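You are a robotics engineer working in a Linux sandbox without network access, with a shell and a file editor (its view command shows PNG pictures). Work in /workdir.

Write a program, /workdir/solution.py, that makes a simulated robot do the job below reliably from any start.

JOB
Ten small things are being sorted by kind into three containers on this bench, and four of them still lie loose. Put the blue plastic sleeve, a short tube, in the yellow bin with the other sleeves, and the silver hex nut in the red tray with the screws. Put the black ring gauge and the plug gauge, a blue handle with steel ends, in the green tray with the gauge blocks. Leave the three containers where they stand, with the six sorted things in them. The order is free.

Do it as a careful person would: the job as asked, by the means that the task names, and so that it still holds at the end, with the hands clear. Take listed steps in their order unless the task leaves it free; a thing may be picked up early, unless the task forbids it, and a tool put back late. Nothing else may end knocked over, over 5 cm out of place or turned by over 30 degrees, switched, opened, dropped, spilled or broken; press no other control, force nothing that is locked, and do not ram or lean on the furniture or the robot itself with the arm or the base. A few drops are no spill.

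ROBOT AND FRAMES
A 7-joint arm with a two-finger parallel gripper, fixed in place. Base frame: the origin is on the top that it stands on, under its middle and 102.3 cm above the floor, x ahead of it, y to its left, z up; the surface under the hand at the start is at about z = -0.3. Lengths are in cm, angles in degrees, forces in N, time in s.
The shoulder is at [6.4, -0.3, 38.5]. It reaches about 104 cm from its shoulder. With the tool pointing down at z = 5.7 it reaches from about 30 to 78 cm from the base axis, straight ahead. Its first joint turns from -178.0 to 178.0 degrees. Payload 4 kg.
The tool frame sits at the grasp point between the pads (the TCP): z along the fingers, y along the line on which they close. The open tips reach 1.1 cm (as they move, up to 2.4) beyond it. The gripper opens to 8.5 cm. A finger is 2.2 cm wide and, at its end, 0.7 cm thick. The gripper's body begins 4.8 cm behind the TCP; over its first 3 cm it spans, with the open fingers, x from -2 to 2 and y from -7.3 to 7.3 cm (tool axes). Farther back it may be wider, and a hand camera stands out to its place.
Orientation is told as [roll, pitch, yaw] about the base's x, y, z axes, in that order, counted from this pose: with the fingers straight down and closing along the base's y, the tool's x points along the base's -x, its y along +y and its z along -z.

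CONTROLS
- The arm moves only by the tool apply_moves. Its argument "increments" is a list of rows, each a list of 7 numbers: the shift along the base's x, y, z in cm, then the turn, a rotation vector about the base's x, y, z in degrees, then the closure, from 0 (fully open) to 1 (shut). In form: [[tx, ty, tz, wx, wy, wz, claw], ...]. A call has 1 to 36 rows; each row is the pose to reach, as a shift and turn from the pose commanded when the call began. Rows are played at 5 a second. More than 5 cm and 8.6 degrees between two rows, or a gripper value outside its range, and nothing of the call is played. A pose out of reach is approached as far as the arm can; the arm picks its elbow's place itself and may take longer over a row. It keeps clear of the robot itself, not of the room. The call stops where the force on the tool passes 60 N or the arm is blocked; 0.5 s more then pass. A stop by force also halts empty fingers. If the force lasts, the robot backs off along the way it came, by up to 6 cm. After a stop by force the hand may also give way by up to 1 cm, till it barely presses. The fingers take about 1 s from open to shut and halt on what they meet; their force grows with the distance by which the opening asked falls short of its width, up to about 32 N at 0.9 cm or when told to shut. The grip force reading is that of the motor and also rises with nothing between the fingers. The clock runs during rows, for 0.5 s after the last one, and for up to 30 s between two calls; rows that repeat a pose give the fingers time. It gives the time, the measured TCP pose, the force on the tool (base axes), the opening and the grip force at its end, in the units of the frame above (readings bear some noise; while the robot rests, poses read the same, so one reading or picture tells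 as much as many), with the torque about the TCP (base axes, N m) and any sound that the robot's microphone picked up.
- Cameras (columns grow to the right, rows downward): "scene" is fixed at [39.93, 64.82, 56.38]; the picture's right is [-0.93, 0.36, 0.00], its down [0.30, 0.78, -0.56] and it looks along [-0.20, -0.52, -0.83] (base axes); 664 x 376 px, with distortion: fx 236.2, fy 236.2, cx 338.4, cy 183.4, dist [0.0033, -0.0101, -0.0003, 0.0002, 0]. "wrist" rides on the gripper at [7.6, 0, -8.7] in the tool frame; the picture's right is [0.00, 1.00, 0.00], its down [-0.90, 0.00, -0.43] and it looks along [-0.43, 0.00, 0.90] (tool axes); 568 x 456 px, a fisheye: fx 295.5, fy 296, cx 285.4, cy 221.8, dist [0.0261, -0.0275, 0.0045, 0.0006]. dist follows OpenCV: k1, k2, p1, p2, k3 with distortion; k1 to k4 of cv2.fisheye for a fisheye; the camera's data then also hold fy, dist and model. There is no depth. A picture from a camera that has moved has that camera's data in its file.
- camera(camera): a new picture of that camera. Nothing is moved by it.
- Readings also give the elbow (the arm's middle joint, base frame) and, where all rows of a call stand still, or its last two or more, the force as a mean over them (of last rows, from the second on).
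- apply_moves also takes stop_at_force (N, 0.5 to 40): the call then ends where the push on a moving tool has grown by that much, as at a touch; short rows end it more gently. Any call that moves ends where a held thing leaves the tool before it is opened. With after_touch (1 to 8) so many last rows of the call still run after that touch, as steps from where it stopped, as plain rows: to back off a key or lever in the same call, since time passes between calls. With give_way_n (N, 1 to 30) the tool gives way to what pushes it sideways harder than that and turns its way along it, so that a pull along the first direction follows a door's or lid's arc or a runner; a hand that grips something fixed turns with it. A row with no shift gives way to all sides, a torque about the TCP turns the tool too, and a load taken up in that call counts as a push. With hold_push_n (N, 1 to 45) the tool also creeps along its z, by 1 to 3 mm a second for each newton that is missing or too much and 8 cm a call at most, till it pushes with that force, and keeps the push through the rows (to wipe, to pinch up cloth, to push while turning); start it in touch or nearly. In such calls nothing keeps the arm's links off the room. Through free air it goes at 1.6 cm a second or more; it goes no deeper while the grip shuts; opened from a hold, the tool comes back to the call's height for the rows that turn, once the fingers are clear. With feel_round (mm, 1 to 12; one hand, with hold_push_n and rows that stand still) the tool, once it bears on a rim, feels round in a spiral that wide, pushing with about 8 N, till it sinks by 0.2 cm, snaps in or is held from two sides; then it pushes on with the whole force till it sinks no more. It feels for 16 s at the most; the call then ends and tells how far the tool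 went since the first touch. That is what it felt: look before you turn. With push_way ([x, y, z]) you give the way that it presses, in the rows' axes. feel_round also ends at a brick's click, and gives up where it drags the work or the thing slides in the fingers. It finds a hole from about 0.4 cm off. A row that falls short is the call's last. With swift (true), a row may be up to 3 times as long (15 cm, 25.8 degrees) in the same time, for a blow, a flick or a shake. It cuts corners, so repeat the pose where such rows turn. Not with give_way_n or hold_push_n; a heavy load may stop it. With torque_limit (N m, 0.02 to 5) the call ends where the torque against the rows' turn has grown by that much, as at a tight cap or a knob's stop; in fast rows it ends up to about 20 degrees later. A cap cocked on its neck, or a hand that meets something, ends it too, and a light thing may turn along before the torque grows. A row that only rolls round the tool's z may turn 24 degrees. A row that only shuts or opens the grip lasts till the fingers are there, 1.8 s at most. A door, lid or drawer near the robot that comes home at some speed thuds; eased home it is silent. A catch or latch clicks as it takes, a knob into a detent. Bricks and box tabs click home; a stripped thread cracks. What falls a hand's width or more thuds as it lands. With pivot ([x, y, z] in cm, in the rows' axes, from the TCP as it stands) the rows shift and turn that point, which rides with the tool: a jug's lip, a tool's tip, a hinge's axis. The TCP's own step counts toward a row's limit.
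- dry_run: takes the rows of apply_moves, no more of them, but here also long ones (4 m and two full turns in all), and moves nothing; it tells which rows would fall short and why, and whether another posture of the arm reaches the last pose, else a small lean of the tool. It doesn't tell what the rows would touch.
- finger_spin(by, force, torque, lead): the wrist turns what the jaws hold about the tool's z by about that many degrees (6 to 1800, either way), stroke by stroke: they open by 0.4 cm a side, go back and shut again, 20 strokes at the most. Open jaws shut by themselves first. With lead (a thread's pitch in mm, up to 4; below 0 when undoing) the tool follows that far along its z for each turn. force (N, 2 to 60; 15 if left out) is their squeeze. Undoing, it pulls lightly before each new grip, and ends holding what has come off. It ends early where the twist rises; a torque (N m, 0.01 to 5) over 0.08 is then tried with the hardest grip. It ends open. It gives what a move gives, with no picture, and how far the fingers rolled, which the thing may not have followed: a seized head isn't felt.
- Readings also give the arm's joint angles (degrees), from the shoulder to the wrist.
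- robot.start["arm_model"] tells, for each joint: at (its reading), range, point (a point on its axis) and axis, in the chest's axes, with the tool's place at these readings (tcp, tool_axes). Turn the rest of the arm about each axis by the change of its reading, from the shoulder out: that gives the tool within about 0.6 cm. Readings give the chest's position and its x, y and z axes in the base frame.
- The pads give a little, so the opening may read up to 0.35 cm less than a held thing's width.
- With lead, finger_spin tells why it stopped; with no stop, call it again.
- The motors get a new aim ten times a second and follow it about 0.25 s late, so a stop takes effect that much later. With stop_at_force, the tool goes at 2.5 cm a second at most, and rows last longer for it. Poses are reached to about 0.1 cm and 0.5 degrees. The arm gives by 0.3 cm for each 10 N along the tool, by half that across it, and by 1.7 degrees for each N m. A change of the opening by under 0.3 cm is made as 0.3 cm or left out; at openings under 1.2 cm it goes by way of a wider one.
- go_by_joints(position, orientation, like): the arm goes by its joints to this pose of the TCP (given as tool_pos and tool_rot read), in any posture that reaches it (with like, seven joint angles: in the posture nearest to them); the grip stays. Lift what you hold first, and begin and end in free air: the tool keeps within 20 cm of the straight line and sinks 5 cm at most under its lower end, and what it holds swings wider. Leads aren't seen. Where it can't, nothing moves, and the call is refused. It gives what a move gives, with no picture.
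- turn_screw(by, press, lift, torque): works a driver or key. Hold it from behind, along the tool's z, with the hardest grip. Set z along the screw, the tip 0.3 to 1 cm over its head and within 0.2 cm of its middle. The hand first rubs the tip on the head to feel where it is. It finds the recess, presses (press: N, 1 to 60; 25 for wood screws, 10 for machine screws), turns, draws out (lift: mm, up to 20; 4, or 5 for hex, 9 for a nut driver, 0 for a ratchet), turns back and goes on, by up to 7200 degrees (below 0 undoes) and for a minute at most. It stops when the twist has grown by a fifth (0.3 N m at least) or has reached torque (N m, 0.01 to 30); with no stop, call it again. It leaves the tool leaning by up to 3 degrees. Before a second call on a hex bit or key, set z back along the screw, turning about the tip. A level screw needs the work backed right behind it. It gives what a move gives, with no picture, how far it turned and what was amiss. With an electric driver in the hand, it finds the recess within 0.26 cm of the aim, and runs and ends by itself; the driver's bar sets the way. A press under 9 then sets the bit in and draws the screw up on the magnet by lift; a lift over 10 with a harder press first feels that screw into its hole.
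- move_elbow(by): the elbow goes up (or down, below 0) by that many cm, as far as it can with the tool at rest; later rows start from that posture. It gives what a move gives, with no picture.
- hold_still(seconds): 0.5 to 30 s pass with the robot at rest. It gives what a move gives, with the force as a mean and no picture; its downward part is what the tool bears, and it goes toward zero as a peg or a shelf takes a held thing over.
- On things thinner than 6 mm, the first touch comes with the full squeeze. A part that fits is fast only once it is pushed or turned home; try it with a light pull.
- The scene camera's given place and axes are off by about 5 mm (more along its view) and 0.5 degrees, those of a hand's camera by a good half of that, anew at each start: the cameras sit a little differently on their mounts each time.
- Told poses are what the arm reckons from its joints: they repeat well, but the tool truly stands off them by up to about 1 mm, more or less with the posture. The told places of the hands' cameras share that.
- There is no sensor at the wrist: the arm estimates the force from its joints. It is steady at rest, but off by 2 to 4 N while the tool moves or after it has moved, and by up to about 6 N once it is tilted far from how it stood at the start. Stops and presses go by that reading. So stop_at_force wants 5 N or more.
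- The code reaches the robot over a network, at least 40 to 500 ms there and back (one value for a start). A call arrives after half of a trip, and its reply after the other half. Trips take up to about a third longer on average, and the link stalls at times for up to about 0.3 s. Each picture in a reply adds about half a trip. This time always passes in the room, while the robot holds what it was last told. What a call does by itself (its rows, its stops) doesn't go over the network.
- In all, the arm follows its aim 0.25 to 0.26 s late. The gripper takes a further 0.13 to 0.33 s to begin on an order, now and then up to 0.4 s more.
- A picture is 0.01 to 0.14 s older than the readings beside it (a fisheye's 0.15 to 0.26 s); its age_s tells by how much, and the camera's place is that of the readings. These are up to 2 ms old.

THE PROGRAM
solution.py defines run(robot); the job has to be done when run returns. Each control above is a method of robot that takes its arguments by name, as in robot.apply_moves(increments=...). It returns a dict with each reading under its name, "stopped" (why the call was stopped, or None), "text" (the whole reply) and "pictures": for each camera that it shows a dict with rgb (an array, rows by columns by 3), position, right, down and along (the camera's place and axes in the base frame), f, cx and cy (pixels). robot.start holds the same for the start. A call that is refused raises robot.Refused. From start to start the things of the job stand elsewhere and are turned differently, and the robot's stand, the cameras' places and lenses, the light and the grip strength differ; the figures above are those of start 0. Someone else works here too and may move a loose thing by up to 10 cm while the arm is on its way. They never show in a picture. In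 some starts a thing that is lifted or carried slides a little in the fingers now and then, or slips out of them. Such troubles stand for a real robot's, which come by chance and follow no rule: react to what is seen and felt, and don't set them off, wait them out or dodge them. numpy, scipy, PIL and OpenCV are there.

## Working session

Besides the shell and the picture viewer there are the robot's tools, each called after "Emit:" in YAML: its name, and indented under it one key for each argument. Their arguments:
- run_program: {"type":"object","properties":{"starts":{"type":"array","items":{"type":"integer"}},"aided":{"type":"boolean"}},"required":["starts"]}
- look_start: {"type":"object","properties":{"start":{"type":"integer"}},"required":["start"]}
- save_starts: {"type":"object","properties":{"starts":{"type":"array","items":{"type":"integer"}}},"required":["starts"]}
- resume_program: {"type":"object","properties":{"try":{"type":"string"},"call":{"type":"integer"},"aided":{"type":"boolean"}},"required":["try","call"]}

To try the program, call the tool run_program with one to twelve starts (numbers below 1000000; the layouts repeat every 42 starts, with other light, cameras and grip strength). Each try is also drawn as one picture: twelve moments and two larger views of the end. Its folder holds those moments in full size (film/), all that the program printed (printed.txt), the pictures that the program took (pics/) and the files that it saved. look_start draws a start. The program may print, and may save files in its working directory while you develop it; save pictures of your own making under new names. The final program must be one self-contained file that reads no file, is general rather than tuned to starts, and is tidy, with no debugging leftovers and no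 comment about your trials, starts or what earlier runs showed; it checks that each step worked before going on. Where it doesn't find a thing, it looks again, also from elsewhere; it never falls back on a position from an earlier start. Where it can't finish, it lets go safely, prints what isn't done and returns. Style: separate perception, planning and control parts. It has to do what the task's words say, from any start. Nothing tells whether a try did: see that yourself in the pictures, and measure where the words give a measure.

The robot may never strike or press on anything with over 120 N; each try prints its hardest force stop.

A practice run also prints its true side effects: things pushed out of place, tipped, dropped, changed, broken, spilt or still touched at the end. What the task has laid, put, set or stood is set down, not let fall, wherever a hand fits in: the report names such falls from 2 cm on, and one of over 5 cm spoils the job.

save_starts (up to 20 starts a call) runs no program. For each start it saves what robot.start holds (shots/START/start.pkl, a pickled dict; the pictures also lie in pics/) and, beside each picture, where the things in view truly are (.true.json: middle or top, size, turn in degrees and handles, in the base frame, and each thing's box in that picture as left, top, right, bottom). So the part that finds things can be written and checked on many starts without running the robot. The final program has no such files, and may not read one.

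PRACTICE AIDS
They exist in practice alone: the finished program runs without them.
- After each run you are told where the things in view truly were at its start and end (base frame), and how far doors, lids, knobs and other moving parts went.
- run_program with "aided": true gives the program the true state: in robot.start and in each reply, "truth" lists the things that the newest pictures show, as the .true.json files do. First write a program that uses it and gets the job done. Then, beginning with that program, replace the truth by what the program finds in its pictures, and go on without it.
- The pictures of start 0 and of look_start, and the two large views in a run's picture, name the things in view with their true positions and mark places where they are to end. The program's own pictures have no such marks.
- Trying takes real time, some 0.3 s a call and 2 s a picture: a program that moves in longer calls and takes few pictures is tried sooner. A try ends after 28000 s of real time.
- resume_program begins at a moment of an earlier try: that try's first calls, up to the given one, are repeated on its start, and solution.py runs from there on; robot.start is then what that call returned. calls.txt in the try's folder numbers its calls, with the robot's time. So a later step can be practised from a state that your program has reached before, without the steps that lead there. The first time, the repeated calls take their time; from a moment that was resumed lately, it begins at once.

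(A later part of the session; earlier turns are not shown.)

Emit:
run_program:
  starts: [16800,16801,16802,16803,16804,16805,16806,16807,16808,16809,16810]

```text
start 16800: the program ran to its end; ended at 204 s after 107 calls; force stops 0; side effects: none; picture: runs/032_start16800/film.png
truly, at the start (base frame, cm): protective sleeve middle [15.7, 60.7, 2.2], turned -92.0 degrees; yellow parts bin top [38.4, 27.5, 0.0], turned 98.0 degrees; hex nut middle [28.9, 63.8, 0.3], turned -61.0 degrees; reject tray top [8.4, 28.7, 0.1], turned 88.0 degrees; ring gauge middle [48.3, 8.8, 0.6], turned -84.0 degrees; pass tray top [30.3, -0.2, 0.1], turned 88.0 degrees; plug gauge middle [48.1, -13.4, 0.5], turned -63.0 degrees; spray bottle trigger middle [49.5, 53.3, 22.1], turned to -0.0 degrees (shut 0.0, open 20.0); protective sleeve middle [45.4, 28.4, 2.6], turned 88.0 degrees; parts bin middle [38.4, 27.5, 3.8], turned 98.0 degrees; protective sleeve middle [31.5, 26.5, 2.6], turned 88.0 degrees; spray bottle middle [49.7, 57.0, 13.1], turned 88.0 degrees; cap screw middle [12.6, 23.4, 1.1], turned 88.0 degrees; pass tray middle [30.3, -0.2, 0.8], turned 88.0 degrees
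truly, at the end (base frame, cm): protective sleeve middle [38.1, 27.5, 2.6], turned -121.0 degrees; yellow parts bin top [38.4, 27.5, 0.0], turned 98.0 degrees; hex nut middle [10.3, 32.5, 0.8], turned -72.0 degrees; reject tray top [8.4, 28.7, 0.1], turned 88.0 degrees; ring gauge middle [32.2, -0.2, 1.1], turned -127.0 degrees; pass tray top [30.3, -0.2, 0.1], turned 88.0 degrees; plug gauge middle [30.9, 6.0, 1.0], turned 28.0 degrees; cap screw middle [12.6, 23.4, 1.1], turned 88.0 degrees; cap screw middle [4.7, 23.4, 2.3], turned 88.0 degrees; reject tray middle [8.4, 28.7, 0.8], turned 88.0 degrees; protective sleeve middle [31.5, 26.5, 2.6], turned 88.0 degrees; parts bin middle [38.4, 27.5, 3.8], turned 98.0 degrees
truly, parts that move: spray bottle trigger turns from 0 (shut) to 20 (open) degrees: -0 at the start, -0 to -0 on the way, -0 at the end

start 16801: the program ran to its end; ended at 185 s after 95 calls; force stops 0; side effects: none; picture: runs/032_start16801/film.png
truly, at the start (base frame, cm): protective sleeve middle [43.2, -14.1, 2.4], turned -135.0 degrees; yellow parts bin top [27.2, -33.1, 0.1], turned 5.0 degrees; hex nut middle [66.9, -13.5, 0.5], turned -126.0 degrees; reject tray top [30.0, -3.2, 0.2], turned -5.0 degrees; ring gauge middle [9.4, -51.7, 0.7], turned -36.0 degrees; pass tray top [0.0, -23.5, 0.2], turned -5.0 degrees; plug gauge middle [-1.0, -40.2, 0.7], turned 80.0 degrees; spray bottle trigger middle [52.4, -45.6, 22.3], turned to -0.0 degrees (shut 0.0, open 20.0); reject tray middle [30.0, -3.2, 0.9], turned -5.0 degrees; cap screw middle [24.5, -7.1, 1.2], turned -5.0 degrees; protective sleeve middle [26.6, -26.1, 2.8], turned -5.0 degrees; cap screw middle [24.9, 0.8, 2.4], turned -5.0 degrees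; spray bottle middle [56.0, -45.9, 13.2], turned -5.0 degrees; parts bin middle [27.2, -33.1, 4.0], turned 5.0 degrees
truly, at the end (base frame, cm): protective sleeve middle [27.1, -32.9, 2.8], turned -155.0 degrees; yellow parts bin top [27.2, -33.1, 0.1], turned 5.0 degrees; hex nut middle [34.9, -4.6, 1.0], turned -126.0 degrees; reject tray top [30.0, -3.2, 0.2], turned -5.0 degrees; ring gauge middle [-1.1, -25.3, 1.2], turned -76.0 degrees; pass tray top [0.0, -23.5, 0.2], turned -5.0 degrees; plug gauge middle [4.6, -23.6, 1.2], turned 120.0 degrees; cap screw middle [24.9, 0.8, 2.4], turned -5.0 degrees; cap screw middle [24.5, -7.1, 1.2], turned -5.0 degrees; reject tray middle [30.0, -3.2, 0.9], turned -5.0 degrees; protective sleeve middle [26.6, -26.1, 2.8], turned -5.0 degrees; parts bin middle [27.2, -33.1, 4.0], turned 5.0 degrees
truly, parts that move: spray bottle trigger turns from 0 (shut) to 20 (open) degrees: -0 at the start, -0 to -0 on the way, -0 at the end

start 16802: the program ran to its end; ended at 242 s after 109 calls; force stops 0; side effects: none; picture: runs/032_start16802/film.png
truly, at the start (base frame, cm): protective sleeve middle [38.1, -14.5, 1.9], turned -97.0 degrees; yellow parts bin top [51.0, -22.6, -0.4], turned 145.0 degrees; hex nut middle [15.0, -22.0, 0.0], turned 29.0 degrees; reject tray top [29.6, -43.7, -0.3], turned 135.0 degrees; ring gauge middle [68.4, -25.4, 0.2], turned -50.0 degrees; pass tray top [65.7, -47.4, -0.3], turned 135.0 degrees; plug gauge middle [82.7, -42.9, 0.2], turned -173.0 degrees; spray bottle trigger middle [39.5, 3.2, 21.8], turned to -0.0 degrees (shut 0.0, open 20.0); protective sleeve middle [55.0, -16.9, 2.3], turned 135.0 degrees; parts bin middle [51.0, -22.6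, 3.5], turned 145.0 degrees; protective sleeve middle [46.9, -28.3, 2.3], turned 135.0 degrees; spray bottle middle [36.9, 5.8, 12.7], turned 135.0 degrees; cap screw middle [36.3, -44.2, 0.7], turned 135.0 degrees; pass tray middle [65.7, -47.4, 0.4], turned 135.0 degrees
truly, at the end (base frame, cm): protective sleeve middle [53.3, -20.5, 1.5], turned -89.0 degrees; yellow parts bin top [50.9, -22.6, -0.4], turned 145.0 degrees; hex nut middle [28.9, -41.8, 0.5], turned 74.0 degrees; reject tray top [29.6, -43.7, -0.3], turned 135.0 degrees; ring gauge middle [67.1, -47.7, 0.7], turned -48.0 degrees; pass tray top [65.7, -47.4, -0.3], turned 135.0 degrees; plug gauge middle [61.8, -42.8, 0.7], turned 77.0 degrees; reject tray middle [29.6, -43.7, 0.4], turned 135.0 degrees; cap screw middle [31.0, -50.1, 1.9], turned 135.0 degrees; cap screw middle [36.3, -44.2, 0.7], turned 135.0 degrees; protective sleeve middle [46.9, -28.3, 2.3], turned 135.0 degrees; parts bin middle [50.9, -22.6, 3.5], turned 145.0 degrees
truly, parts that move: spray bottle trigger turns from 0 (shut) to 20 (open) degrees: -0 at the start, -0 to -0 on the way, -0 at the end
The sleeve: the move was stopped: stopped in row 16: the held thing left the tool; the commanded pose is now the measured one.
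The hex nut: it didn't come up with the hand.

start 16803: the program ran to its end; ended at 227 s after 99 calls; force stops 0; side effects: none; picture: runs/032_start16803/film.png
truly, at the start (base frame, cm): protective sleeve middle [42.0, 40.1, 1.8], turned 153.0 degrees; yellow parts bin top [53.1, 10.9, -0.4], turned 60.0 degrees; hex nut middle [34.8, 49.5, -0.1], turned -38.0 degrees; reject tray top [30.0, 30.0, -0.3], turned 50.0 degrees; ring gauge middle [52.0, -11.3, 0.2], turned 137.0 degrees; pass tray top [29.8, -6.2, -0.3], turned 50.0 degrees; plug gauge middle [41.8, -26.0, 0.1], turned 53.0 degrees; gauge block middle [27.0, -14.3, 0.1], turned 50.0 degrees; pass tray middle [29.8, -6.2, 0.4], turned 50.0 degrees
truly, at the end (base frame, cm): protective sleeve middle [52.9, 11.3, 2.2], turned 32.0 degrees; yellow parts bin top [53.1, 10.9, -0.4], turned 60.0 degrees; hex nut middle [32.9, 34.0, 0.4], turned -68.0 degrees; reject tray top [30.0, 30.0, -0.3], turned 50.0 degrees; ring gauge middle [30.0, -7.4, 0.7], turned 88.0 degrees; pass tray top [29.8, -6.2, -0.3], turned 50.0 degrees; plug gauge middle [34.1, -1.5, 0.6], turned -7.0 degrees; cap screw middle [23.8, 28.0, 1.9], turned 50.0 degrees; cap screw middle [30.1, 23.3, 0.6], turned 50.0 degrees; reject tray middle [30.0, 30.0, 0.4], turned 50.0 degrees; protective sleeve middle [47.0, 14.4, 2.2], turned 50.0 degrees; parts bin middle [53.1, 10.9, 3.4], turned 60.0 degrees
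truly, parts that move: spray bottle trigger turns from 0 (shut) to 20 (open) degrees: -0 at the start, -0 to -0 on the way, -0 at the end

start 16804: the program ran to its end; ended at 248 s after 117 calls; force stops 0; side effects: none; picture: runs/032_start16804/film.png
truly, at the start (base frame, cm): protective sleeve middle [15.3, -7.7, 2.3], turned -127.0 degrees; yellow parts bin top [50.8, -24.8, 0.1], turned 150.0 degrees; hex nut middle [3.4, -18.1, 0.4], turned 98.0 degrees; reject tray top [31.4, -47.7, 0.2], turned 140.0 degrees; ring gauge middle [91.0, -36.6, 0.7], turned 139.0 degrees; pass tray top [67.7, -48.3, 0.2], turned 140.0 degrees; plug gauge middle [87.4, -25.2, 0.6], turned 119.0 degrees; cap screw middle [38.1, -47.6, 1.1], turned 140.0 degrees; reject tray middle [31.4, -47.7, 0.9], turned 140.0 degrees; cap screw middle [33.4, -53.9, 2.4], turned 140.0 degrees; protective sleeve middle [47.3, -30.9, 2.7], turned 140.0 degrees; parts bin middle [50.8, -24.8, 3.9], turned 150.0 degrees; protective sleeve middle [54.4, -18.8, 2.7], turned 140.0 degrees; spray bottle trigger middle [37.2, -0.2, 22.2], turned to -0.0 degrees (shut 0.0, open 20.0); pass tray middle [67.7, -48.3, 0.9], turned 140.0 degrees
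truly, at the end (base frame, cm): protective sleeve middle [50.0, -24.3, 2.7], turned -134.0 degrees; yellow parts bin top [50.8, -24.8, 0.1], turned 150.0 degrees; hex nut middle [30.0, -46.2, 0.9], turned 147.0 degrees; reject tray top [31.4, -47.7, 0.2], turned 140.0 degrees; ring gauge middle [68.0, -49.6, 1.2], turned 89.0 degrees; pass tray top [67.7, -48.3, 0.2], turned 140.0 degrees; plug gauge middle [62.8, -44.6, 1.1], turned -161.0 degrees; reject tray middle [31.4, -47.7, 0.9], turned 140.0 degrees; cap screw middle [38.1, -47.7, 1.1], turned 140.0 degrees; cap screw middle [33.4, -53.9, 2.4], turned 140.0 degrees; protective sleeve middle [47.3, -30.9, 2.7], turned 140.0 degrees; parts bin middle [50.8, -24.8, 3.9], turned 150.0 degrees; spray bottle trigger middle [37.2, -0.2, 22.2], turned to -0.0 degrees (shut 0.0, open 20.0)
truly, parts that move: spray bottle trigger turns from 0 (shut) to 20 (open) degrees: -0 at the start, -0 to -0 on the way, -0 at the end
The sleeve: the fingers shut to 2.4 cm, not to its width.

start 16805: the program ran to its end; ended at 258 s after 132 calls; force stops 0; side effects: none; picture: runs/032_start16805/film.png
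truly, at the start (base frame, cm): protective sleeve middle [31.8, 6.7, 1.9], turned 107.0 degrees; yellow parts bin top [52.4, -20.3, -0.4], turned 142.0 degrees; hex nut middle [27.4, -9.4, 0.0], turned -27.0 degrees; reject tray top [30.2, -40.5, -0.3], turned 132.0 degrees; ring gauge middle [68.7, -27.6, 0.2], turned -89.0 degrees; pass tray top [66.0, -45.8, -0.3], turned 132.0 degrees; plug gauge middle [79.6, -30.1, 0.2], turned -162.0 degrees; protective sleeve middle [48.1, -25.9, 2.3], turned 132.0 degrees; parts bin middle [52.4, -20.3, 3.5], turned 142.0 degrees; spray bottle trigger middle [42.0, 5.9, 21.7], turned to -0.0 degrees (shut 0.0, open 20.0); protective sleeve middle [56.7, -14.8, 2.3], turned 132.0 degrees; cap screw middle [36.8, -41.3, 0.7], turned 132.0 degrees; reject tray middle [30.2, -40.5, 0.4], turned 132.0 degrees; cap screw middle [31.3, -46.9, 1.9], turned 132.0 degrees; spray bottle middle [39.6, 8.6, 12.7], turned 132.0 degrees; pass tray middle [66.0, -45.8, 0.4], turned 132.0 degrees
truly, at the end (base frame, cm): protective sleeve middle [51.6, -20.3, 1.5], turned 80.0 degrees; yellow parts bin top [52.4, -20.3, -0.4], turned 142.0 degrees; hex nut middle [28.7, -39.1, 0.5], turned -33.0 degrees; reject tray top [30.2, -40.5, -0.3], turned 132.0 degrees; ring gauge middle [65.1, -47.8, 0.7], turned 119.0 degrees; pass tray top [66.0, -45.8, -0.3], turned 132.0 degrees; plug gauge middle [62.2, -42.3, 0.7], turned -172.0 degrees; reject tray middle [30.2, -40.5, 0.4], turned 132.0 degrees; cap screw middle [31.3, -46.9, 1.9], turned 132.0 degrees; cap screw middle [36.8, -41.3, 0.7], turned 132.0 degrees; protective sleeve middle [48.1, -25.9, 2.3], turned 132.0 degrees; parts bin middle [52.4, -20.3, 3.5], turned 142.0 degrees
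truly, parts that move: spray bottle trigger turns from 0 (shut) to 20 (open) degrees: -0 at the start, -0 to -0 on the way, -0 at the end
The sleeve: it no longer lies where it was seen.
The sleeve: it didn't come up with the hand.
The ring gauge: the move was stopped: stopped in row 9: the held thing left the tool; the commanded pose is now the measured one.

start 16806: the program ran to its end; ended at 208 s after 107 calls; force stops 0; side effects: none; picture: runs/032_start16806/film.png
truly, at the start (base frame, cm): protective sleeve middle [19.9, 24.1, 2.0], turned 1.0 degrees; yellow parts bin top [35.4, 56.9, -0.3], turned -129.0 degrees; hex nut middle [40.5, 18.8, 0.1], turned 80.0 degrees; reject tray top [55.2, 34.4, -0.2], turned -139.0 degrees; ring gauge middle [20.2, 68.2, 0.3], turned 15.0 degrees; pass tray top [61.1, 70.2, -0.2], turned -139.0 degrees; plug gauge middle [40.7, 79.2, 0.3], turned 156.0 degrees; spray bottle trigger middle [9.1, 47.1, 21.9], turned to -0.0 degrees (shut 0.0, open 20.0); spray bottle middle [6.3, 44.7, 12.8], turned -139.0 degrees; protective sleeve middle [30.0, 61.3, 2.4], turned -139.0 degrees; parts bin middle [35.4, 56.9, 3.6], turned -129.0 degrees; protective sleeve middle [40.9, 52.6, 2.4], turned -139.0 degrees
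truly, at the end (base frame, cm): protective sleeve middle [34.7, 56.3, 2.4], turned -49.0 degrees; yellow parts bin top [35.4, 56.9, -0.3], turned -129.0 degrees; hex nut middle [54.5, 33.8, 0.6], turned 110.0 degrees; reject tray top [55.2, 34.4, -0.2], turned -139.0 degrees; ring gauge middle [58.2, 64.9, 0.8], turned -24.0 degrees; pass tray top [61.1, 70.2, -0.2], turned -139.0 degrees; plug gauge middle [56.5, 70.5, 0.8], turned -154.0 degrees; reject tray middle [55.2, 34.4, 0.5], turned -139.0 degrees; cap screw middle [61.7, 35.4, 2.0], turned -139.0 degrees; cap screw middle [56.1, 41.1, 0.8], turned -139.0 degrees; protective sleeve middle [40.9, 52.6, 2.4], turned -139.0 degrees; parts bin middle [35.4, 56.9, 3.6], turned -129.0 degrees
truly, parts that move: spray bottle trigger turns from 0 (shut) to 20 (open) degrees: -0 at the start, -0 to -0 on the way, -0 at the end

start 16807: the program ran to its end; ended at 253 s after 103 calls; force stops 0; side effects: none; picture: runs/032_start16807/film.png
truly, at the start (base frame, cm): protective sleeve middle [45.4, -7.5, 2.1], turned 74.0 degrees; yellow parts bin top [59.8, -27.6, -0.2], turned 140.0 degrees; hex nut middle [30.5, -7.7, 0.2], turned 128.0 degrees; reject tray top [36.7, -46.8, -0.1], turned 130.0 degrees; ring gauge middle [82.0, -33.0, 0.4], turned 65.0 degrees; pass tray top [72.3, -53.7, -0.1], turned 130.0 degrees; plug gauge middle [85.5, -44.2, 0.4], turned -171.0 degrees; reject tray middle [36.7, -46.8, 0.6], turned 130.0 degrees; cap screw middle [43.3, -47.9, 0.9], turned 130.0 degrees; protective sleeve middle [55.3, -33.0, 2.5], turned 130.0 degrees; spray bottle trigger middle [50.6, -1.0, 21.9], turned to -0.0 degrees (shut 0.0, open 20.0); cap screw middle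 [37.5, -53.3, 2.1], turned 130.0 degrees; parts bin middle [59.8, -27.6, 3.7], turned 140.0 degrees
truly, at the end (base frame, cm): protective sleeve middle [60.0, -27.7, 2.5], turned 74.0 degrees; yellow parts bin top [59.8, -27.7, -0.2], turned 140.0 degrees; hex nut middle [35.7, -45.1, 0.7], turned 78.0 degrees; reject tray top [36.7, -46.8, -0.1], turned 130.0 degrees; ring gauge middle [72.2, -48.7, 0.9], turned 95.0 degrees; pass tray top [72.3, -53.7, -0.1], turned 130.0 degrees; plug gauge middle [68.1, -52.7, 0.9], turned 123.0 degrees; reject tray middle [36.7, -46.8, 0.6], turned 130.0 degrees; cap screw middle [37.5, -53.3, 2.1], turned 130.0 degrees; cap screw middle [43.3, -47.9, 0.9], turned 130.0 degrees; protective sleeve middle [55.3, -33.0, 2.5], turned 130.0 degrees; parts bin middle [59.8, -27.7, 3.7], turned 140.0 degrees
truly, parts that move: spray bottle trigger turns from 0 (shut) to 20 (open) degrees: -0 at the start, -0 to -0 on the way, -0 at the end

start 16808: the program ran to its end; ended at 203 s after 102 calls; force stops 0; side effects: none; picture: runs/032_start16808/film.png
truly, at the start (base frame, cm): protective sleeve middle [26.6, -7.3, 2.5], turned -73.0 degrees; yellow parts bin top [51.8, -26.8, 0.2], turned 141.0 degrees; hex nut middle [17.0, -6.4, 0.6], turned -131.0 degrees; reject tray top [29.2, -46.6, 0.3], turned 131.0 degrees; ring gauge middle [72.3, -36.7, 0.8], turned 144.0 degrees; pass tray top [65.0, -52.5, 0.3], turned 131.0 degrees; plug gauge middle [84.5, -44.0, 0.8], turned -140.0 degrees; parts bin middle [51.8, -26.8, 4.1], turned 141.0 degrees; protective sleeve middle [56.2, -21.3, 2.9], turned 131.0 degrees; protective sleeve middle [47.4, -32.3, 2.9], turned 131.0 degrees; spray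 bottle trigger middle [42.0, -0.4, 22.3], turned to -0.0 degrees (shut 0.0, open 20.0); pass tray middle [65.0, -52.5, 1.0], turned 131.0 degrees; cap screw middle [35.9, -47.5, 1.3], turned 131.0 degrees; spray bottle middle [39.6, 2.3, 13.3], turned 131.0 degrees; reject tray middle [29.2, -46.6, 1.0], turned 131.0 degrees; gauge block middle [72.5, -56.5, 0.8], turned 131.0 degrees
truly, at the end (base frame, cm): protective sleeve middle [51.2, -26.3, 2.9], turned -43.0 degrees; yellow parts bin top [51.8, -26.8, 0.2], turned 141.0 degrees; hex nut middle [27.3, -44.2, 1.1], turned -161.0 degrees; reject tray top [29.3, -46.6, 0.3], turned 131.0 degrees; ring gauge middle [66.1, -49.3, 1.3], turned -176.0 degrees; pass tray top [65.0, -52.5, 0.3], turned 131.0 degrees; plug gauge middle [60.7, -51.7, 1.3], turned 121.0 degrees; cap screw middle [30.2, -53.0, 2.5], turned 131.0 degrees; reject tray middle [29.3, -46.6, 1.0], turned 131.0 degrees; cap screw middle [35.9, -47.5, 1.3], turned 131.0 degrees; protective sleeve middle [47.4, -32.3, 2.9], turned 131.0 degrees; parts bin middle [51.8, -26.8, 4.1], turned 141.0 degrees
truly, parts that move: spray bottle trigger turns from 0 (shut) to 20 (open) degrees: -0 at the start, -0 to -0 on the way, -0 at the end

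start 16809: the program ran to its end; ended at 225 s after 108 calls; force stops 0; side effects: none; picture: runs/032_start16809/film.png
truly, at the start (base frame, cm): protective sleeve middle [31.7, -1.6, 2.6], turned -113.0 degrees; yellow parts bin top [45.8, 26.9, 0.4], turned -169.0 degrees; hex nut middle [10.5, 24.1, 0.7], turned -166.0 degrees; reject tray top [46.5, -3.1, 0.5], turned -179.0 degrees; ring gauge middle [59.8, 39.6, 1.0], turned 149.0 degrees; pass tray top [74.0, 20.5, 0.5], turned -179.0 degrees; plug gauge middle [73.8, 39.7, 0.9], turned -146.0 degrees; spray bottle trigger middle [19.2, 36.3, 22.5], turned to -0.0 degrees (shut 0.0, open 20.0); spray bottle middle [15.6, 36.2, 13.5], turned -179.0 degrees; protective sleeve middle [44.4, 33.7, 3.0], turned -179.0 degrees; parts bin middle [45.8, 26.9, 4.2], turned -169.0 degrees; protective sleeve middle [47.2, 20.0, 3.0], turned -179.0 degrees
truly, at the end (base frame, cm): protective sleeve middle [47.4, 27.1, 3.0], turned 37.0 degrees; yellow parts bin top [45.8, 26.9, 0.4], turned -169.0 degrees; hex nut middle [41.6, -3.2, 1.2], turned 125.0 degrees; reject tray top [46.5, -3.1, 0.5], turned -179.0 degrees; ring gauge middle [75.6, 18.7, 1.5], turned 60.0 degrees; pass tray top [74.0, 20.5, 0.5], turned -179.0 degrees; plug gauge middle [69.2, 19.8, 1.4], turned -126.0 degrees; reject tray middle [46.5, -3.1, 1.2], turned -179.0 degrees; cap screw middle [52.1, -6.5, 2.7], turned -179.0 degrees; cap screw middle [51.5, 1.4, 1.5], turned -179.0 degrees; protective sleeve middle [47.2, 20.0, 3.0], turned -179.0 degrees; parts bin middle [45.8, 26.9, 4.2], turned -169.0 degrees
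truly, parts that move: spray bottle trigger turns from 0 (shut) to 20 (open) degrees: -0 at the start, -0 to -0 on the way, -0 at the end

start 16810: the program ran to its end; ended at 225 s after 106 calls; force stops 0; side effects: none; picture: runs/032_start16810/film.png
truly, at the start (base frame, cm): protective sleeve middle [2.1, 26.0, 2.2], turned -33.0 degrees; yellow parts bin top [42.8, 38.2, 0.0], turned -163.0 degrees; hex nut middle [25.9, 35.2, 0.3], turned 144.0 degrees; reject tray top [46.3, 8.4, 0.1], turned -173.0 degrees; ring gauge middle [55.4, 52.6, 0.6], turned -148.0 degrees; pass tray top [71.5, 34.4, 0.1], turned -173.0 degrees; plug gauge middle [69.7, 56.0, 0.5], turned 71.0 degrees; spray bottle trigger middle [15.6, 45.1, 22.1], turned to -0.0 degrees (shut 0.0, open 20.0); spray bottle middle [11.9, 44.7, 13.1], turned -173.0 degrees; protective sleeve middle [40.8, 44.9, 2.6], turned -173.0 degrees; parts bin middle [42.8, 38.2, 3.8], turned -163.0 degrees; protective sleeve middle [44.8, 31.5, 2.6], turned -173.0 degrees
truly, at the end (base frame, cm): protective sleeve middle [40.7, 37.7, 2.6], turned -41.0 degrees; yellow parts bin top [42.8, 38.2, 0.0], turned -163.0 degrees; hex nut middle [45.1, 8.3, 0.8], turned 74.0 degrees; reject tray top [46.3, 8.4, 0.1], turned -173.0 degrees; ring gauge middle [72.3, 36.6, 1.1], turned -138.0 degrees; pass tray top [71.5, 34.4, 0.1], turned -173.0 degrees; plug gauge middle [66.8, 33.9, 1.0], turned -49.0 degrees; reject tray middle [46.3, 8.4, 0.8], turned -173.0 degrees; cap screw middle [52.1, 5.5, 2.3], turned -173.0 degrees; cap screw middle [50.8, 13.3, 1.1], turned -173.0 degrees; protective sleeve middle [44.8, 31.5, 2.6], turned -173.0 degrees; parts bin middle [42.8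, 38.2, 3.8], turned -163.0 degrees
truly, parts that move: spray bottle trigger turns from 0 (shut) to 20 (open) degrees: -0 at the start, -0 to -0 on the way, -0 at the end
```

```bash
cd /workdir/dev && cat ends.py && python ends.py 032_ && cat ../runs/032_start16802/printed.txt
```

```text
import cv2,glob,os,sys,numpy as np
rows=[]
for D in sorted(sum((glob.glob('../runs/'+p+'*') for p in sys.argv[1:]),[])):
    fs=sorted(glob.glob(D+'/pics/*wrist.png'),key=lambda f:int(os.path.basename(f).split('_')[0]))[-3:]
    im=np.hstack([cv2.resize(cv2.imread(f)[0:250,159:409],(160,160),interpolation=cv2.INTER_AREA) for f in fs])
    cv2.putText(im,D.split('start')[1],(3,16),0,.6,(255,255,255),2); rows.append(np.pad(im,((0,4),(0,8),(0,0))))
while len(rows)%3: rows.append(rows[0]*0)
cv2.imwrite('m1.png',np.vstack([np.hstack(rows[k:k+3]) for k in range(0,len(rows),3)]))
The sleeve: the move was stopped: stopped in row 16: the held thing left the tool; the commanded pose is now the measured one.
The hex nut: it didn't come up with the hand.
```

View /workdir/dev/m1.png

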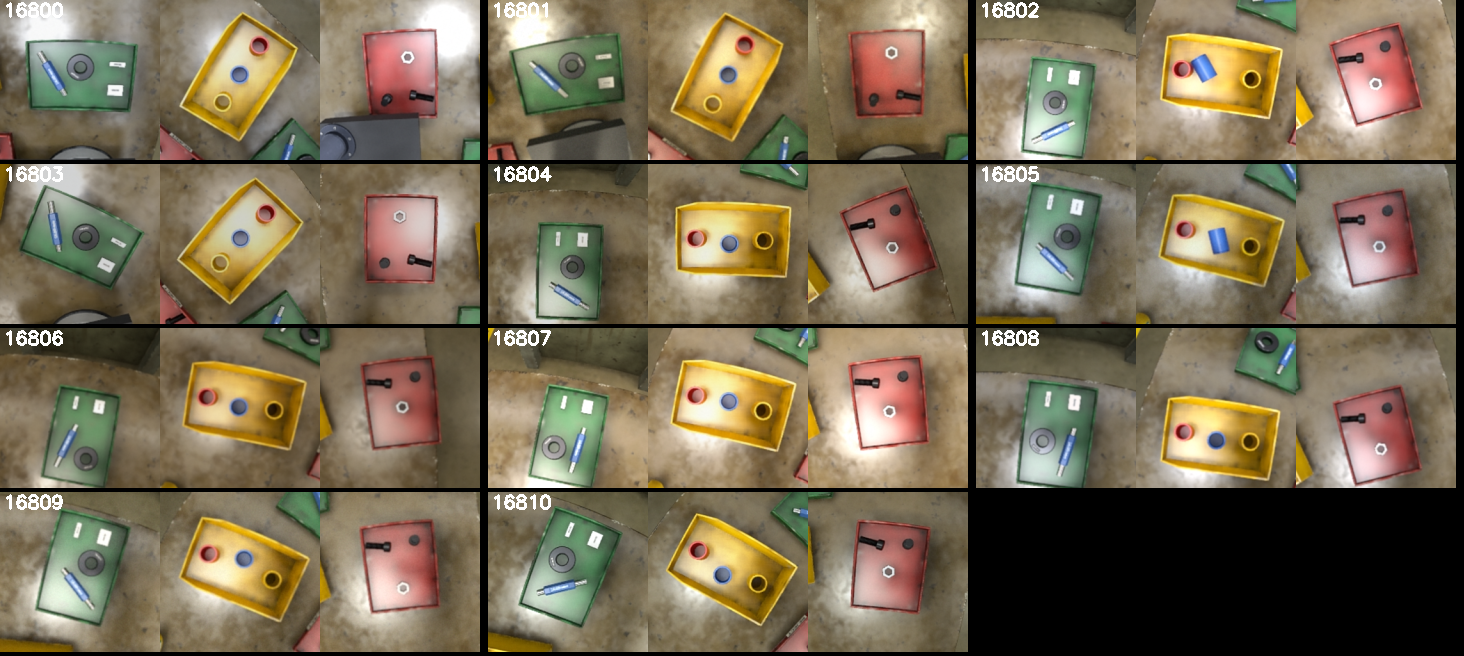

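Emit:
run_program:
  starts: [16811,16812,16813,16814,16815,16816,16817,16818,16819,16820,16821]

```text
start 16811: the program ran to its end; ended at 196 s after 105 calls; force stops 0; side effects: none; picture: runs/033_start16811/film.png
truly, at the start (base frame, cm): protective sleeve middle [67.1, -23.1, 1.7], turned 54.0 degrees; yellow parts bin top [36.9, -31.9, -0.6], turned 12.0 degrees; hex nut middle [58.3, 5.7, -0.2], turned -139.0 degrees; reject tray top [35.7, -1.9, -0.5], turned 2.0 degrees; ring gauge middle [21.7, -44.9, 0.0], turned 134.0 degrees; pass tray top [8.7, -26.0, -0.5], turned 2.0 degrees; plug gauge middle [1.0, -44.0, 0.0], turned 119.0 degrees; spray bottle trigger middle [63.7, -40.8, 21.5], turned to -0.0 degrees (shut 0.0, open 20.0); parts bin middle [36.9, -31.9, 3.3], turned 12.0 degrees; protective sleeve middle [35.4, -25.0, 2.1], turned 2.0 degrees; protective sleeve middle [38.4, -38.7, 2.1], turned 2.0 degrees; spray bottle middle [67.4, -40.6, 12.5], turned 2.0 degrees; cap screw middle [30.8, -6.5, 0.5], turned 2.0 degrees; reject tray middle [35.7, -1.9, 0.2], turned 2.0 degrees
truly, at the end (base frame, cm): protective sleeve middle [37.2, -31.3, 2.1], turned -45.0 degrees; yellow parts bin top [36.9, -31.9, -0.6], turned 12.0 degrees; hex nut middle [40.8, -2.3, 0.3], turned -123.0 degrees; reject tray top [35.7, -1.9, -0.5], turned 2.0 degrees; ring gauge middle [8.1, -28.0, 0.5], turned 84.0 degrees; pass tray top [8.7, -26.0, -0.5], turned 2.0 degrees; plug gauge middle [13.5, -25.3, 0.5], turned 129.0 degrees; cap screw middle [30.0, 1.4, 1.7], turned 2.0 degrees; cap screw middle [30.8, -6.5, 0.5], turned 2.0 degrees; reject tray middle [35.7, -1.9, 0.2], turned 2.0 degrees; protective sleeve middle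 [35.4, -25.0, 2.1], turned 2.0 degrees; parts bin middle [36.9, -31.9, 3.3], turned 12.0 degrees
truly, parts that move: spray bottle trigger turns from 0 (shut) to 20 (open) degrees: -0 at the start, -0 to -0 on the way, -0 at the end
The hex nut: it no longer lies where it was seen.

start 16812: the program ran to its end; ended at 204 s after 97 calls; force stops 0; side effects: none; picture: runs/033_start16812/film.png
truly, at the start (base frame, cm): protective sleeve middle [56.4, 13.6, 1.7], turned 81.0 degrees; yellow parts bin top [48.5, -4.1, -0.5], turned 49.0 degrees; hex nut middle [63.2, 34.6, -0.2], turned -170.0 degrees; reject tray top [29.5, 19.1, -0.4], turned 39.0 degrees; ring gauge middle [44.9, -21.7, 0.1], turned -116.0 degrees; pass tray top [22.4, -16.4, -0.4], turned 39.0 degrees; plug gauge middle [10.3, -29.4, 0.0], turned 152.0 degrees; protective sleeve middle [53.9, -8.7, 2.1], turned 39.0 degrees; parts bin middle [48.5, -4.1, 3.3], turned 49.0 degrees; protective sleeve middle [43.2, 0.4, 2.1], turned 39.0 degrees; spray bottle middle [78.1, 7.1, 12.6], turned 39.0 degrees; pass tray middle [22.4, -16.4, 0.3], turned 39.0 degrees; cap screw middle [28.4, 12.5, 0.6], turned 39.0 degrees
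truly, at the end (base frame, cm): protective sleeve middle [48.4, -4.0, 2.1], turned 61.0 degrees; yellow parts bin top [48.5, -4.1, -0.5], turned 49.0 degrees; hex nut middle [33.3, 22.3, 0.3], turned -140.0 degrees; reject tray top [29.5, 19.1, -0.4], turned 39.0 degrees; ring gauge middle [22.4, -17.8, 0.6], turned -116.0 degrees; pass tray top [22.4, -16.4, -0.4], turned 39.0 degrees; plug gauge middle [26.4, -12.8, 0.5], turned 161.0 degrees; cap screw middle [23.1, 18.3, 1.8], turned 39.0 degrees; cap screw middle [28.4, 12.5, 0.6], turned 39.0 degrees; reject tray middle [29.5, 19.1, 0.3], turned 39.0 degrees; protective sleeve middle [43.2, 0.4, 2.1], turned 39.0 degrees; parts bin middle [48.5, -4.1, 3.3], turned 49.0 degrees
truly, parts that move: spray bottle trigger turns from 0 (shut) to 20 (open) degrees: -0 at the start, -0 to -0 on the way, -0 at the end

start 16813: the program ran to its end; ended at 222 s after 104 calls; force stops 0; side effects: none; picture: runs/033_start16813/film.png
truly, at the start (base frame, cm): protective sleeve middle [40.6, -1.0, 2.4], turned -31.0 degrees; yellow parts bin top [50.1, -14.4, 0.1], turned 147.0 degrees; hex nut middle [34.3, -10.8, 0.5], turned -139.0 degrees; reject tray top [29.8, -36.5, 0.2], turned 137.0 degrees; ring gauge middle [72.9, -15.6, 0.7], turned 161.0 degrees; pass tray top [66.0, -38.6, 0.2], turned 137.0 degrees; plug gauge middle [75.8, -29.7, 0.7], turned 138.0 degrees; spray bottle trigger middle [37.5, 10.7, 22.2], turned to -0.0 degrees (shut 0.0, open 20.0); spray bottle middle [34.8, 13.2, 13.2], turned 137.0 degrees; protective sleeve middle [53.9, -8.5, 2.8], turned 137.0 degrees; parts bin middle [50.1, -14.4, 4.0], turned 147.0 degrees; protective sleeve middle [46.3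, -20.3, 2.8], turned 137.0 degrees
truly, at the end (base frame, cm): protective sleeve middle [50.2, -14.6, 2.8], turned -111.0 degrees; yellow parts bin top [50.1, -14.4, 0.1], turned 147.0 degrees; hex nut middle [29.1, -35.8, 1.0], turned 171.0 degrees; reject tray top [29.8, -36.5, 0.2], turned 137.0 degrees; ring gauge middle [65.6, -40.6, 1.2], turned 89.0 degrees; pass tray top [66.0, -38.6, 0.2], turned 137.0 degrees; plug gauge middle [61.9, -35.1, 1.2], turned -173.0 degrees; reject tray middle [29.8, -36.5, 0.9], turned 137.0 degrees; cap screw middle [31.5, -42.8, 2.4], turned 137.0 degrees; cap screw middle [36.5, -36.7, 1.2], turned 137.0 degrees; protective sleeve middle [46.3, -20.3, 2.8], turned 137.0 degrees; parts bin middle [50.1, -14.4, 4.0], turned 147.0 degrees
truly, parts that move: spray bottle trigger turns from 0 (shut) to 20 (open) degrees: -0 at the start, -0 to -0 on the way, -0 at the end

start 16814: the program ran to its end; ended at 213 s after 112 calls; force stops 0; side effects: none; picture: runs/033_start16814/film.png
truly, at the start (base frame, cm): protective sleeve middle [63.5, 36.1, 2.6], turned 14.0 degrees; yellow parts bin top [52.2, 5.3, 0.3], turned 54.0 degrees; hex nut middle [70.1, 16.9, 0.7], turned 22.0 degrees; reject tray top [31.3, 26.7, 0.4], turned 44.0 degrees; ring gauge middle [46.1, -16.7, 0.9], turned -48.0 degrees; pass tray top [27.3, -9.3, 0.4], turned 44.0 degrees; plug gauge middle [19.9, -39.3, 0.9], turned -68.0 degrees; protective sleeve middle [57.9, 1.2, 3.0], turned 44.0 degrees; parts bin middle [52.2, 5.3, 4.2], turned 54.0 degrees; protective sleeve middle [46.5, 9.4, 3.0], turned 44.0 degrees; pass tray middle [27.3, -9.3, 1.1], turned 44.0 degrees; gauge block middle [23.6, -17.0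, 0.9], turned 44.0 degrees; spray bottle trigger middle [78.0, 16.5, 22.5], turned to -0.0 degrees (shut 0.0, open 20.0); gauge block middle [19.5, -12.7, 0.9], turned 44.0 degrees
truly, at the end (base frame, cm): protective sleeve middle [52.3, 5.6, 3.0], turned -95.0 degrees; yellow parts bin top [52.2, 5.3, 0.3], turned 54.0 degrees; hex nut middle [31.4, 26.9, 1.2], turned -68.0 degrees; reject tray top [31.3, 26.7, 0.4], turned 44.0 degrees; ring gauge middle [28.2, -11.2, 1.4], turned -108.0 degrees; pass tray top [27.3, -9.3, 0.4], turned 44.0 degrees; plug gauge middle [31.3, -5.9, 1.4], turned -9.0 degrees; cap screw middle [24.9, 25.4, 2.6], turned 44.0 degrees; cap screw middle [30.7, 20.1, 1.4], turned 44.0 degrees; reject tray middle [31.3, 26.7, 1.1], turned 44.0 degrees; protective sleeve middle [46.5, 9.4, 3.0], turned 44.0 degrees; parts bin middle [52.2, 5.3, 4.2], turned 54.0 degrees
truly, parts that move: spray bottle trigger turns from 0 (shut) to 20 (open) degrees: -0 at the start, -0 to -0 on the way, -0 at the end

start 16815: the program ran to its end; ended at 215 s after 114 calls; force stops 0; side effects: none; picture: runs/033_start16815/film.png
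truly, at the start (base frame, cm): protective sleeve middle [27.8, 74.9, 1.9], turned -141.0 degrees; yellow parts bin top [35.1, 41.0, -0.4], turned 97.0 degrees; hex nut middle [16.6, 43.7, 0.0], turned 89.0 degrees; reject tray top [5.1, 42.5, -0.3], turned 87.0 degrees; ring gauge middle [40.9, 16.3, 0.2], turned 109.0 degrees; pass tray top [26.7, 13.4, -0.3], turned 87.0 degrees; plug gauge middle [42.5, 3.4, 0.2], turned 68.0 degrees; protective sleeve middle [28.2, 40.1, 2.3], turned 87.0 degrees; cap screw middle [9.3, 37.2, 0.7], turned 87.0 degrees; parts bin middle [35.1, 41.0, 3.5], turned 97.0 degrees; cap screw middle [1.4, 37.2, 1.9], turned 87.0 degrees; reject tray middle [5.1, 42.5, 0.4], turned 87.0 degrees; protective sleeve middle [42.0, 41.9, 2.3], turned 87.0 degrees; pass tray middle [26.7, 13.4, 0.4], turned 87.0 degrees; gauge block middle [23.3, 5.5, 0.2], turned 87.0 degrees
truly, at the end (base frame, cm): protective sleeve middle [34.8, 40.5, 2.3], turned 109.0 degrees; yellow parts bin top [35.1, 41.0, -0.4], turned 97.0 degrees; hex nut middle [8.9, 46.7, 0.5], turned -80.0 degrees; reject tray top [5.1, 42.5, -0.3], turned 87.0 degrees; ring gauge middle [28.8, 13.7, 0.7], turned 49.0 degrees; pass tray top [26.7, 13.4, -0.3], turned 87.0 degrees; plug gauge middle [27.5, 19.6, 0.7], turned 28.0 degrees; cap screw middle [9.3, 37.2, 0.7], turned 87.0 degrees; cap screw middle [1.4, 37.2, 1.9], turned 87.0 degrees; reject tray middle [5.1, 42.5, 0.4], turned 87.0 degrees; protective sleeve middle [28.2, 40.1, 2.3], turned 87.0 degrees; parts bin middle [35.1, 41.0, 3.5], turned 97.0 degrees; pass tray middle [26.7, 13.4, 0.4], turned 87.0 degrees
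truly, parts that move: spray bottle trigger turns from 0 (shut) to 20 (open) degrees: -0 at the start, -0 to -0 on the way, -0 at the end

start 16816: the program ran to its end; ended at 282 s after 149 calls; force stops 0; side effects: none; picture: runs/033_start16816/film.png
truly, at the start (base frame, cm): protective sleeve middle [29.5, 17.7, 2.1], turned 36.0 degrees; yellow parts bin top [25.8, 53.1, -0.2], turned -126.0 degrees; hex nut middle [17.4, 21.2, 0.2], turned 147.0 degrees; reject tray top [46.4, 31.4, -0.1], turned -136.0 degrees; ring gauge middle [26.2, 74.2, 0.4], turned 10.0 degrees; pass tray top [50.9, 67.3, -0.1], turned -136.0 degrees; plug gauge middle [42.7, 87.0, 0.4], turned 68.0 degrees; spray bottle trigger middle [-0.2, 42.3, 22.0], turned to -0.0 degrees (shut 0.0, open 20.0); protective sleeve middle [31.4, 49.0, 2.5], turned -136.0 degrees; parts bin middle [25.8, 53.1, 3.7], turned -126.0 degrees; protective sleeve middle [20.1, 57.3, 2.5], turned -136.0 degrees; cap screw middle [47.1, 38.1, 0.9], turned -136.0 degrees; spray bottle middle [-2.8, 39.8, 12.9], turned -136.0 degrees; reject tray middle [46.4, 31.4, 0.6], turned -136.0 degrees; cap screw middle [52.8, 32.6, 2.1], turned -136.0 degrees
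truly, at the end (base frame, cm): protective sleeve middle [25.1, 52.6, 2.5], turned 24.0 degrees; yellow parts bin top [25.8, 53.1, -0.2], turned -126.0 degrees; hex nut middle [45.2, 30.0, 0.7], turned 169.0 degrees; reject tray top [46.4, 31.4, -0.1], turned -136.0 degrees; ring gauge middle [51.2, 70.3, 0.9], turned 6.0 degrees; pass tray top [50.9, 67.3, -0.1], turned -136.0 degrees; plug gauge middle [48.3, 64.9, 0.9], turned -2.0 degrees; cap screw middle [52.8, 32.6, 2.1], turned -136.0 degrees; cap screw middle [47.1, 38.1, 0.9], turned -136.0 degrees; reject tray middle [46.4, 31.4, 0.6], turned -136.0 degrees; protective sleeve middle [31.4, 49.0, 2.5], turned -136.0 degrees; parts bin middle [25.8, 53.1, 3.7], turned -126.0 degrees
truly, parts that move: spray bottle trigger turns from 0 (shut) to 20 (open) degrees: -0 at the start, -0 to -0 on the way, -0 at the end
The sleeve: it no longer lies where it was seen.
The sleeve: the move was stopped: stopped in row 8: the held thing left the tool; the commanded pose is now the measured one.
The hex nut: the move was stopped: stopped in row 4: the held thing left the tool; the commanded pose is now the measured one.
The ring gauge: it didn't come up with the hand.

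start 16817: the program ran to its end; ended at 232 s after 101 calls; force stops 0; side effects: none; picture: runs/033_start16817/film.png
truly, at the start (base frame, cm): protective sleeve middle [33.7, 6.5, 2.1], turned 124.0 degrees; yellow parts bin top [51.7, -10.4, -0.2], turned 141.0 degrees; hex nut middle [34.4, -15.6, 0.2], turned 110.0 degrees; reject tray top [29.1, -30.1, -0.1], turned 131.0 degrees; ring gauge middle [85.9, -31.6, 0.4], turned 125.0 degrees; pass tray top [64.8, -36.2, -0.1], turned 131.0 degrees; plug gauge middle [76.4, -23.4, 0.4], turned 81.0 degrees; protective sleeve middle [47.3, -15.9, 2.5], turned 131.0 degrees; parts bin middle [51.7, -10.4, 3.7], turned 141.0 degrees; spray bottle trigger middle [42.0, 16.0, 22.0], turned to -0.0 degrees (shut 0.0, open 20.0); protective sleeve middle [56.1, -5.0, 2.5], turned 131.0 degrees; cap screw middle [35.8, -31.1, 0.9], turned 131.0 degrees; spray bottle middle [39.6, 18.7, 12.9], turned 131.0 degrees; reject tray middle [29.1, -30.1, 0.6], turned 131.0 degrees; pass tray middle [64.8, -36.2, 0.6], turned 131.0 degrees; cap screw middle [30.1, -36.6, 2.1], turned 131.0 degrees
truly, at the end (base frame, cm): protective sleeve middle [51.8, -10.6, 2.5], turned 54.0 degrees; yellow parts bin top [51.7, -10.4, -0.2], turned 141.0 degrees; hex nut middle [28.3, -29.3, 0.7], turned 69.0 degrees; reject tray top [29.1, -30.1, -0.1], turned 131.0 degrees; ring gauge middle [64.9, -37.7, 0.9], turned 65.0 degrees; pass tray top [64.8, -36.2, -0.1], turned 131.0 degrees; plug gauge middle [60.4, -31.9, 0.9], turned -169.0 degrees; cap screw middle [30.1, -36.6, 2.1], turned 131.0 degrees; cap screw middle [35.8, -31.1, 0.9], turned 131.0 degrees; reject tray middle [29.1, -30.1, 0.6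], turned 131.0 degrees; protective sleeve middle [47.3, -15.9, 2.5], turned 131.0 degrees; parts bin middle [51.7, -10.4, 3.7], turned 141.0 degrees
truly, parts that move: spray bottle trigger turns from 0 (shut) to 20 (open) degrees: -0 at the start, -0 to -0 on the way, -0 at the end

start 16818: the program ran to its end; ended at 226 s after 120 calls; force stops 0; side effects: none; picture: runs/033_start16818/film.png
truly, at the start (base frame, cm): protective sleeve middle [61.2, 18.7, 2.2], turned -73.0 degrees; yellow parts bin top [48.4, -4.8, -0.1], turned 57.0 degrees; hex nut middle [49.8, 29.7, 0.3], turned -148.0 degrees; reject tray top [26.4, 15.6, 0.0], turned 47.0 degrees; ring gauge middle [41.8, -25.8, 0.5], turned -76.0 degrees; pass tray top [24.2, -20.6, 0.0], turned 47.0 degrees; plug gauge middle [24.7, -45.0, 0.5], turned 148.0 degrees; gauge block middle [20.9, -28.5, 0.5], turned 47.0 degrees; pass tray middle [24.2, -20.6, 0.7], turned 47.0 degrees; gauge block middle [16.5, -24.4, 0.5], turned 47.0 degrees; protective sleeve middle [54.2, -8.6, 2.6], turned 47.0 degrees
truly, at the end (base frame, cm): protective sleeve middle [48.4, -5.0, 2.6], turned -78.0 degrees; yellow parts bin top [48.4, -4.8, -0.1], turned 57.0 degrees; hex nut middle [31.2, 19.3, 0.8], turned -74.0 degrees; reject tray top [26.4, 15.6, 0.0], turned 47.0 degrees; ring gauge middle [25.7, -21.9, 1.0], turned -111.0 degrees; pass tray top [24.2, -20.6, 0.0], turned 47.0 degrees; plug gauge middle [27.8, -16.2, 1.0], turned 167.0 degrees; cap screw middle [20.1, 13.9, 2.2], turned 47.0 degrees; cap screw middle [26.1, 8.9, 1.0], turned 47.0 degrees; reject tray middle [26.4, 15.6, 0.7], turned 47.0 degrees; protective sleeve middle [42.5, -1.0, 2.6], turned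 47.0 degrees; parts bin middle [48.4, -4.8, 3.8], turned 57.0 degrees
truly, parts that move: spray bottle trigger turns from 0 (shut) to 20 (open) degrees: -0 at the start, -0 to -0 on the way, -0 at the end
The sleeve: it no longer lies where it was seen.
The hex nut: the move was stopped: stopped in row 6: the held thing left the tool; the commanded pose is now the measured one.

start 16819: the program ran to its end; ended at 240 s after 116 calls; force stops 0; side effects: none; picture: runs/033_start16819/film.png
truly, at the start (base frame, cm): protective sleeve middle [7.5, 26.9, 2.4], turned 143.0 degrees; yellow parts bin top [24.7, 61.1, 0.2], turned -126.0 degrees; hex nut middle [4.6, 40.2, 0.5], turned -60.0 degrees; reject tray top [45.6, 39.6, 0.3], turned -136.0 degrees; ring gauge middle [33.9, 80.8, 0.8], turned 159.0 degrees; pass tray top [49.7, 75.6, 0.3], turned -136.0 degrees; plug gauge middle [39.2, 90.6, 0.7], turned -51.0 degrees; spray bottle trigger middle [-1.2, 50.0, 22.3], turned to -0.0 degrees (shut 0.0, open 20.0); protective sleeve middle [30.4, 57.0, 2.8], turned -136.0 degrees; spray bottle middle [-3.8, 47.5, 13.3], turned -136.0 degrees; parts bin middle [24.7, 61.1, 4.0], turned -126.0 degrees; reject tray middle [45.6, 39.6, 1.0], turned -136.0 degrees; cap screw middle [46.2, 46.3, 1.3], turned -136.0 degrees; protective sleeve middle [19.1, 65.3, 2.8], turned -136.0 degrees; cap screw middle [52.0, 40.9, 2.5], turned -136.0 degrees
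truly, at the end (base frame, cm): protective sleeve middle [24.3, 60.4, 2.8], turned 173.0 degrees; yellow parts bin top [24.7, 61.1, 0.2], turned -126.0 degrees; hex nut middle [42.2, 37.9, 1.0], turned -27.0 degrees; reject tray top [45.6, 39.6, 0.3], turned -136.0 degrees; ring gauge middle [49.4, 78.0, 1.3], turned 171.0 degrees; pass tray top [49.7, 75.6, 0.3], turned -136.0 degrees; plug gauge middle [49.3, 71.3, 1.2], turned -147.0 degrees; reject tray middle [45.6, 39.6, 1.0], turned -136.0 degrees; cap screw middle [52.0, 40.9, 2.5], turned -136.0 degrees; cap screw middle [46.2, 46.3, 1.3], turned -136.0 degrees; protective sleeve middle [30.4, 57.0, 2.8], turned -136.0 degrees; parts bin middle [24.7, 61.1, 4.0], turned -126.0 degrees
truly, parts that move: spray bottle trigger turns from 0 (shut) to 20 (open) degrees: -0 at the start, -0 to -0 on the way, -0 at the end
The hex nut: the move was stopped: stopped in row 7: the held thing left the tool; the commanded pose is now the measured one.

start 16820: the program ran to its end; ended at 228 s after 111 calls; force stops 0; side effects: none; picture: runs/033_start16820/film.png
truly, at the start (base frame, cm): protective sleeve middle [39.5, 32.6, 2.5], turned -77.0 degrees; yellow parts bin top [57.4, 15.4, 0.3], turned -168.0 degrees; hex nut middle [17.2, 8.3, 0.6], turned -13.0 degrees; reject tray top [58.6, -14.6, 0.4], turned -178.0 degrees; ring gauge middle [95.0, 38.3, 0.9], turned -164.0 degrees; pass tray top [85.6, 9.6, 0.4], turned -178.0 degrees; plug gauge middle [87.6, 37.3, 0.8], turned -99.0 degrees; spray bottle trigger middle [30.7, 24.3, 22.4], turned to -0.0 degrees (shut 0.0, open 20.0); spray bottle middle [27.0, 24.1, 13.4], turned -178.0 degrees; protective sleeve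 middle [55.8, 22.2, 2.9], turned -178.0 degrees; parts bin middle [57.4, 15.4, 4.1], turned -168.0 degrees; protective sleeve middle [58.9, 8.6, 2.9], turned -178.0 degrees
truly, at the end (base frame, cm): protective sleeve middle [57.6, 14.5, 2.9], turned -57.0 degrees; yellow parts bin top [57.4, 15.4, 0.3], turned -168.0 degrees; hex nut middle [55.4, -14.7, 1.1], turned -4.0 degrees; reject tray top [58.6, -14.6, 0.4], turned -178.0 degrees; ring gauge middle [83.4, 12.7, 1.4], turned 115.0 degrees; pass tray top [85.6, 9.6, 0.4], turned -178.0 degrees; plug gauge middle [82.3, 6.5, 1.3], turned 178.0 degrees; reject tray middle [58.6, -14.6, 1.1], turned -178.0 degrees; cap screw middle [64.3, -17.8, 2.6], turned -178.0 degrees; cap screw middle [63.5, -10.0, 1.4], turned -178.0 degrees; protective sleeve middle [58.9, 8.6, 2.9], turned -178.0 degrees; parts bin middle [57.4, 15.4, 4.1], turned -168.0 degrees; spray bottle trigger middle [30.7, 24.3, 22.4], turned to -0.0 degrees (shut 0.0, open 20.0)
truly, parts that move: spray bottle trigger turns from 0 (shut) to 20 (open) degrees: -0 at the start, -0 to -0 on the way, -0 at the end

start 16821: the program ran to its end; ended at 275 s after 119 calls; force stops 0; side effects: none; picture: runs/033_start16821/film.png
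truly, at the start (base frame, cm): protective sleeve middle [31.1, -0.1, 1.7], turned -106.0 degrees; yellow parts bin top [49.6, -18.6, -0.6], turned 138.0 degrees; hex nut middle [23.9, -18.1, -0.2], turned -98.0 degrees; reject tray top [26.1, -37.3, -0.5], turned 128.0 degrees; ring gauge middle [76.9, -31.3, 0.0], turned 28.0 degrees; pass tray top [61.5, -44.9, -0.5], turned 128.0 degrees; plug gauge middle [85.4, -52.6, 0.0], turned -98.0 degrees; spray bottle trigger middle [41.1, 8.2, 21.5], turned to -0.0 degrees (shut 0.0, open 20.0); protective sleeve middle [54.2, -13.4, 2.1], turned 128.0 degrees; parts bin middle [49.6, -18.6, 3.3], turned 138.0 degrees; protective sleeve middle [45.0, -23.9, 2.1], turned 128.0 degrees; spray bottle middle [38.8, 11.0, 12.5], turned 128.0 degrees
truly, at the end (base frame, cm): protective sleeve middle [49.0, -18.0, 2.1], turned 174.0 degrees; yellow parts bin top [49.6, -18.6, -0.6], turned 138.0 degrees; hex nut middle [25.1, -35.6, 0.3], turned -98.0 degrees; reject tray top [26.1, -37.3, -0.5], turned 128.0 degrees; ring gauge middle [63.8, -45.8, 0.5], turned 8.0 degrees; pass tray top [61.5, -44.9, -0.5], turned 128.0 degrees; plug gauge middle [58.8, -41.5, 0.5], turned -100.0 degrees; cap screw middle [26.8, -43.8, 1.7], turned 128.0 degrees; cap screw middle [32.7, -38.5, 0.5], turned 128.0 degrees; reject tray middle [26.1, -37.3, 0.2], turned 128.0 degrees; protective sleeve middle [45.0, -23.9, 2.1], turned 128.0 degrees; parts bin middle [49.6, -18.6, 3.3], turned 138.0 degrees
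truly, parts that move: spray bottle trigger turns from 0 (shut) to 20 (open) degrees: -0 at the start, -0 to -0 on the way, -0 at the end
```

```bash
cd /workdir/dev && python ends.py 033_
```

```text
(no output)
```

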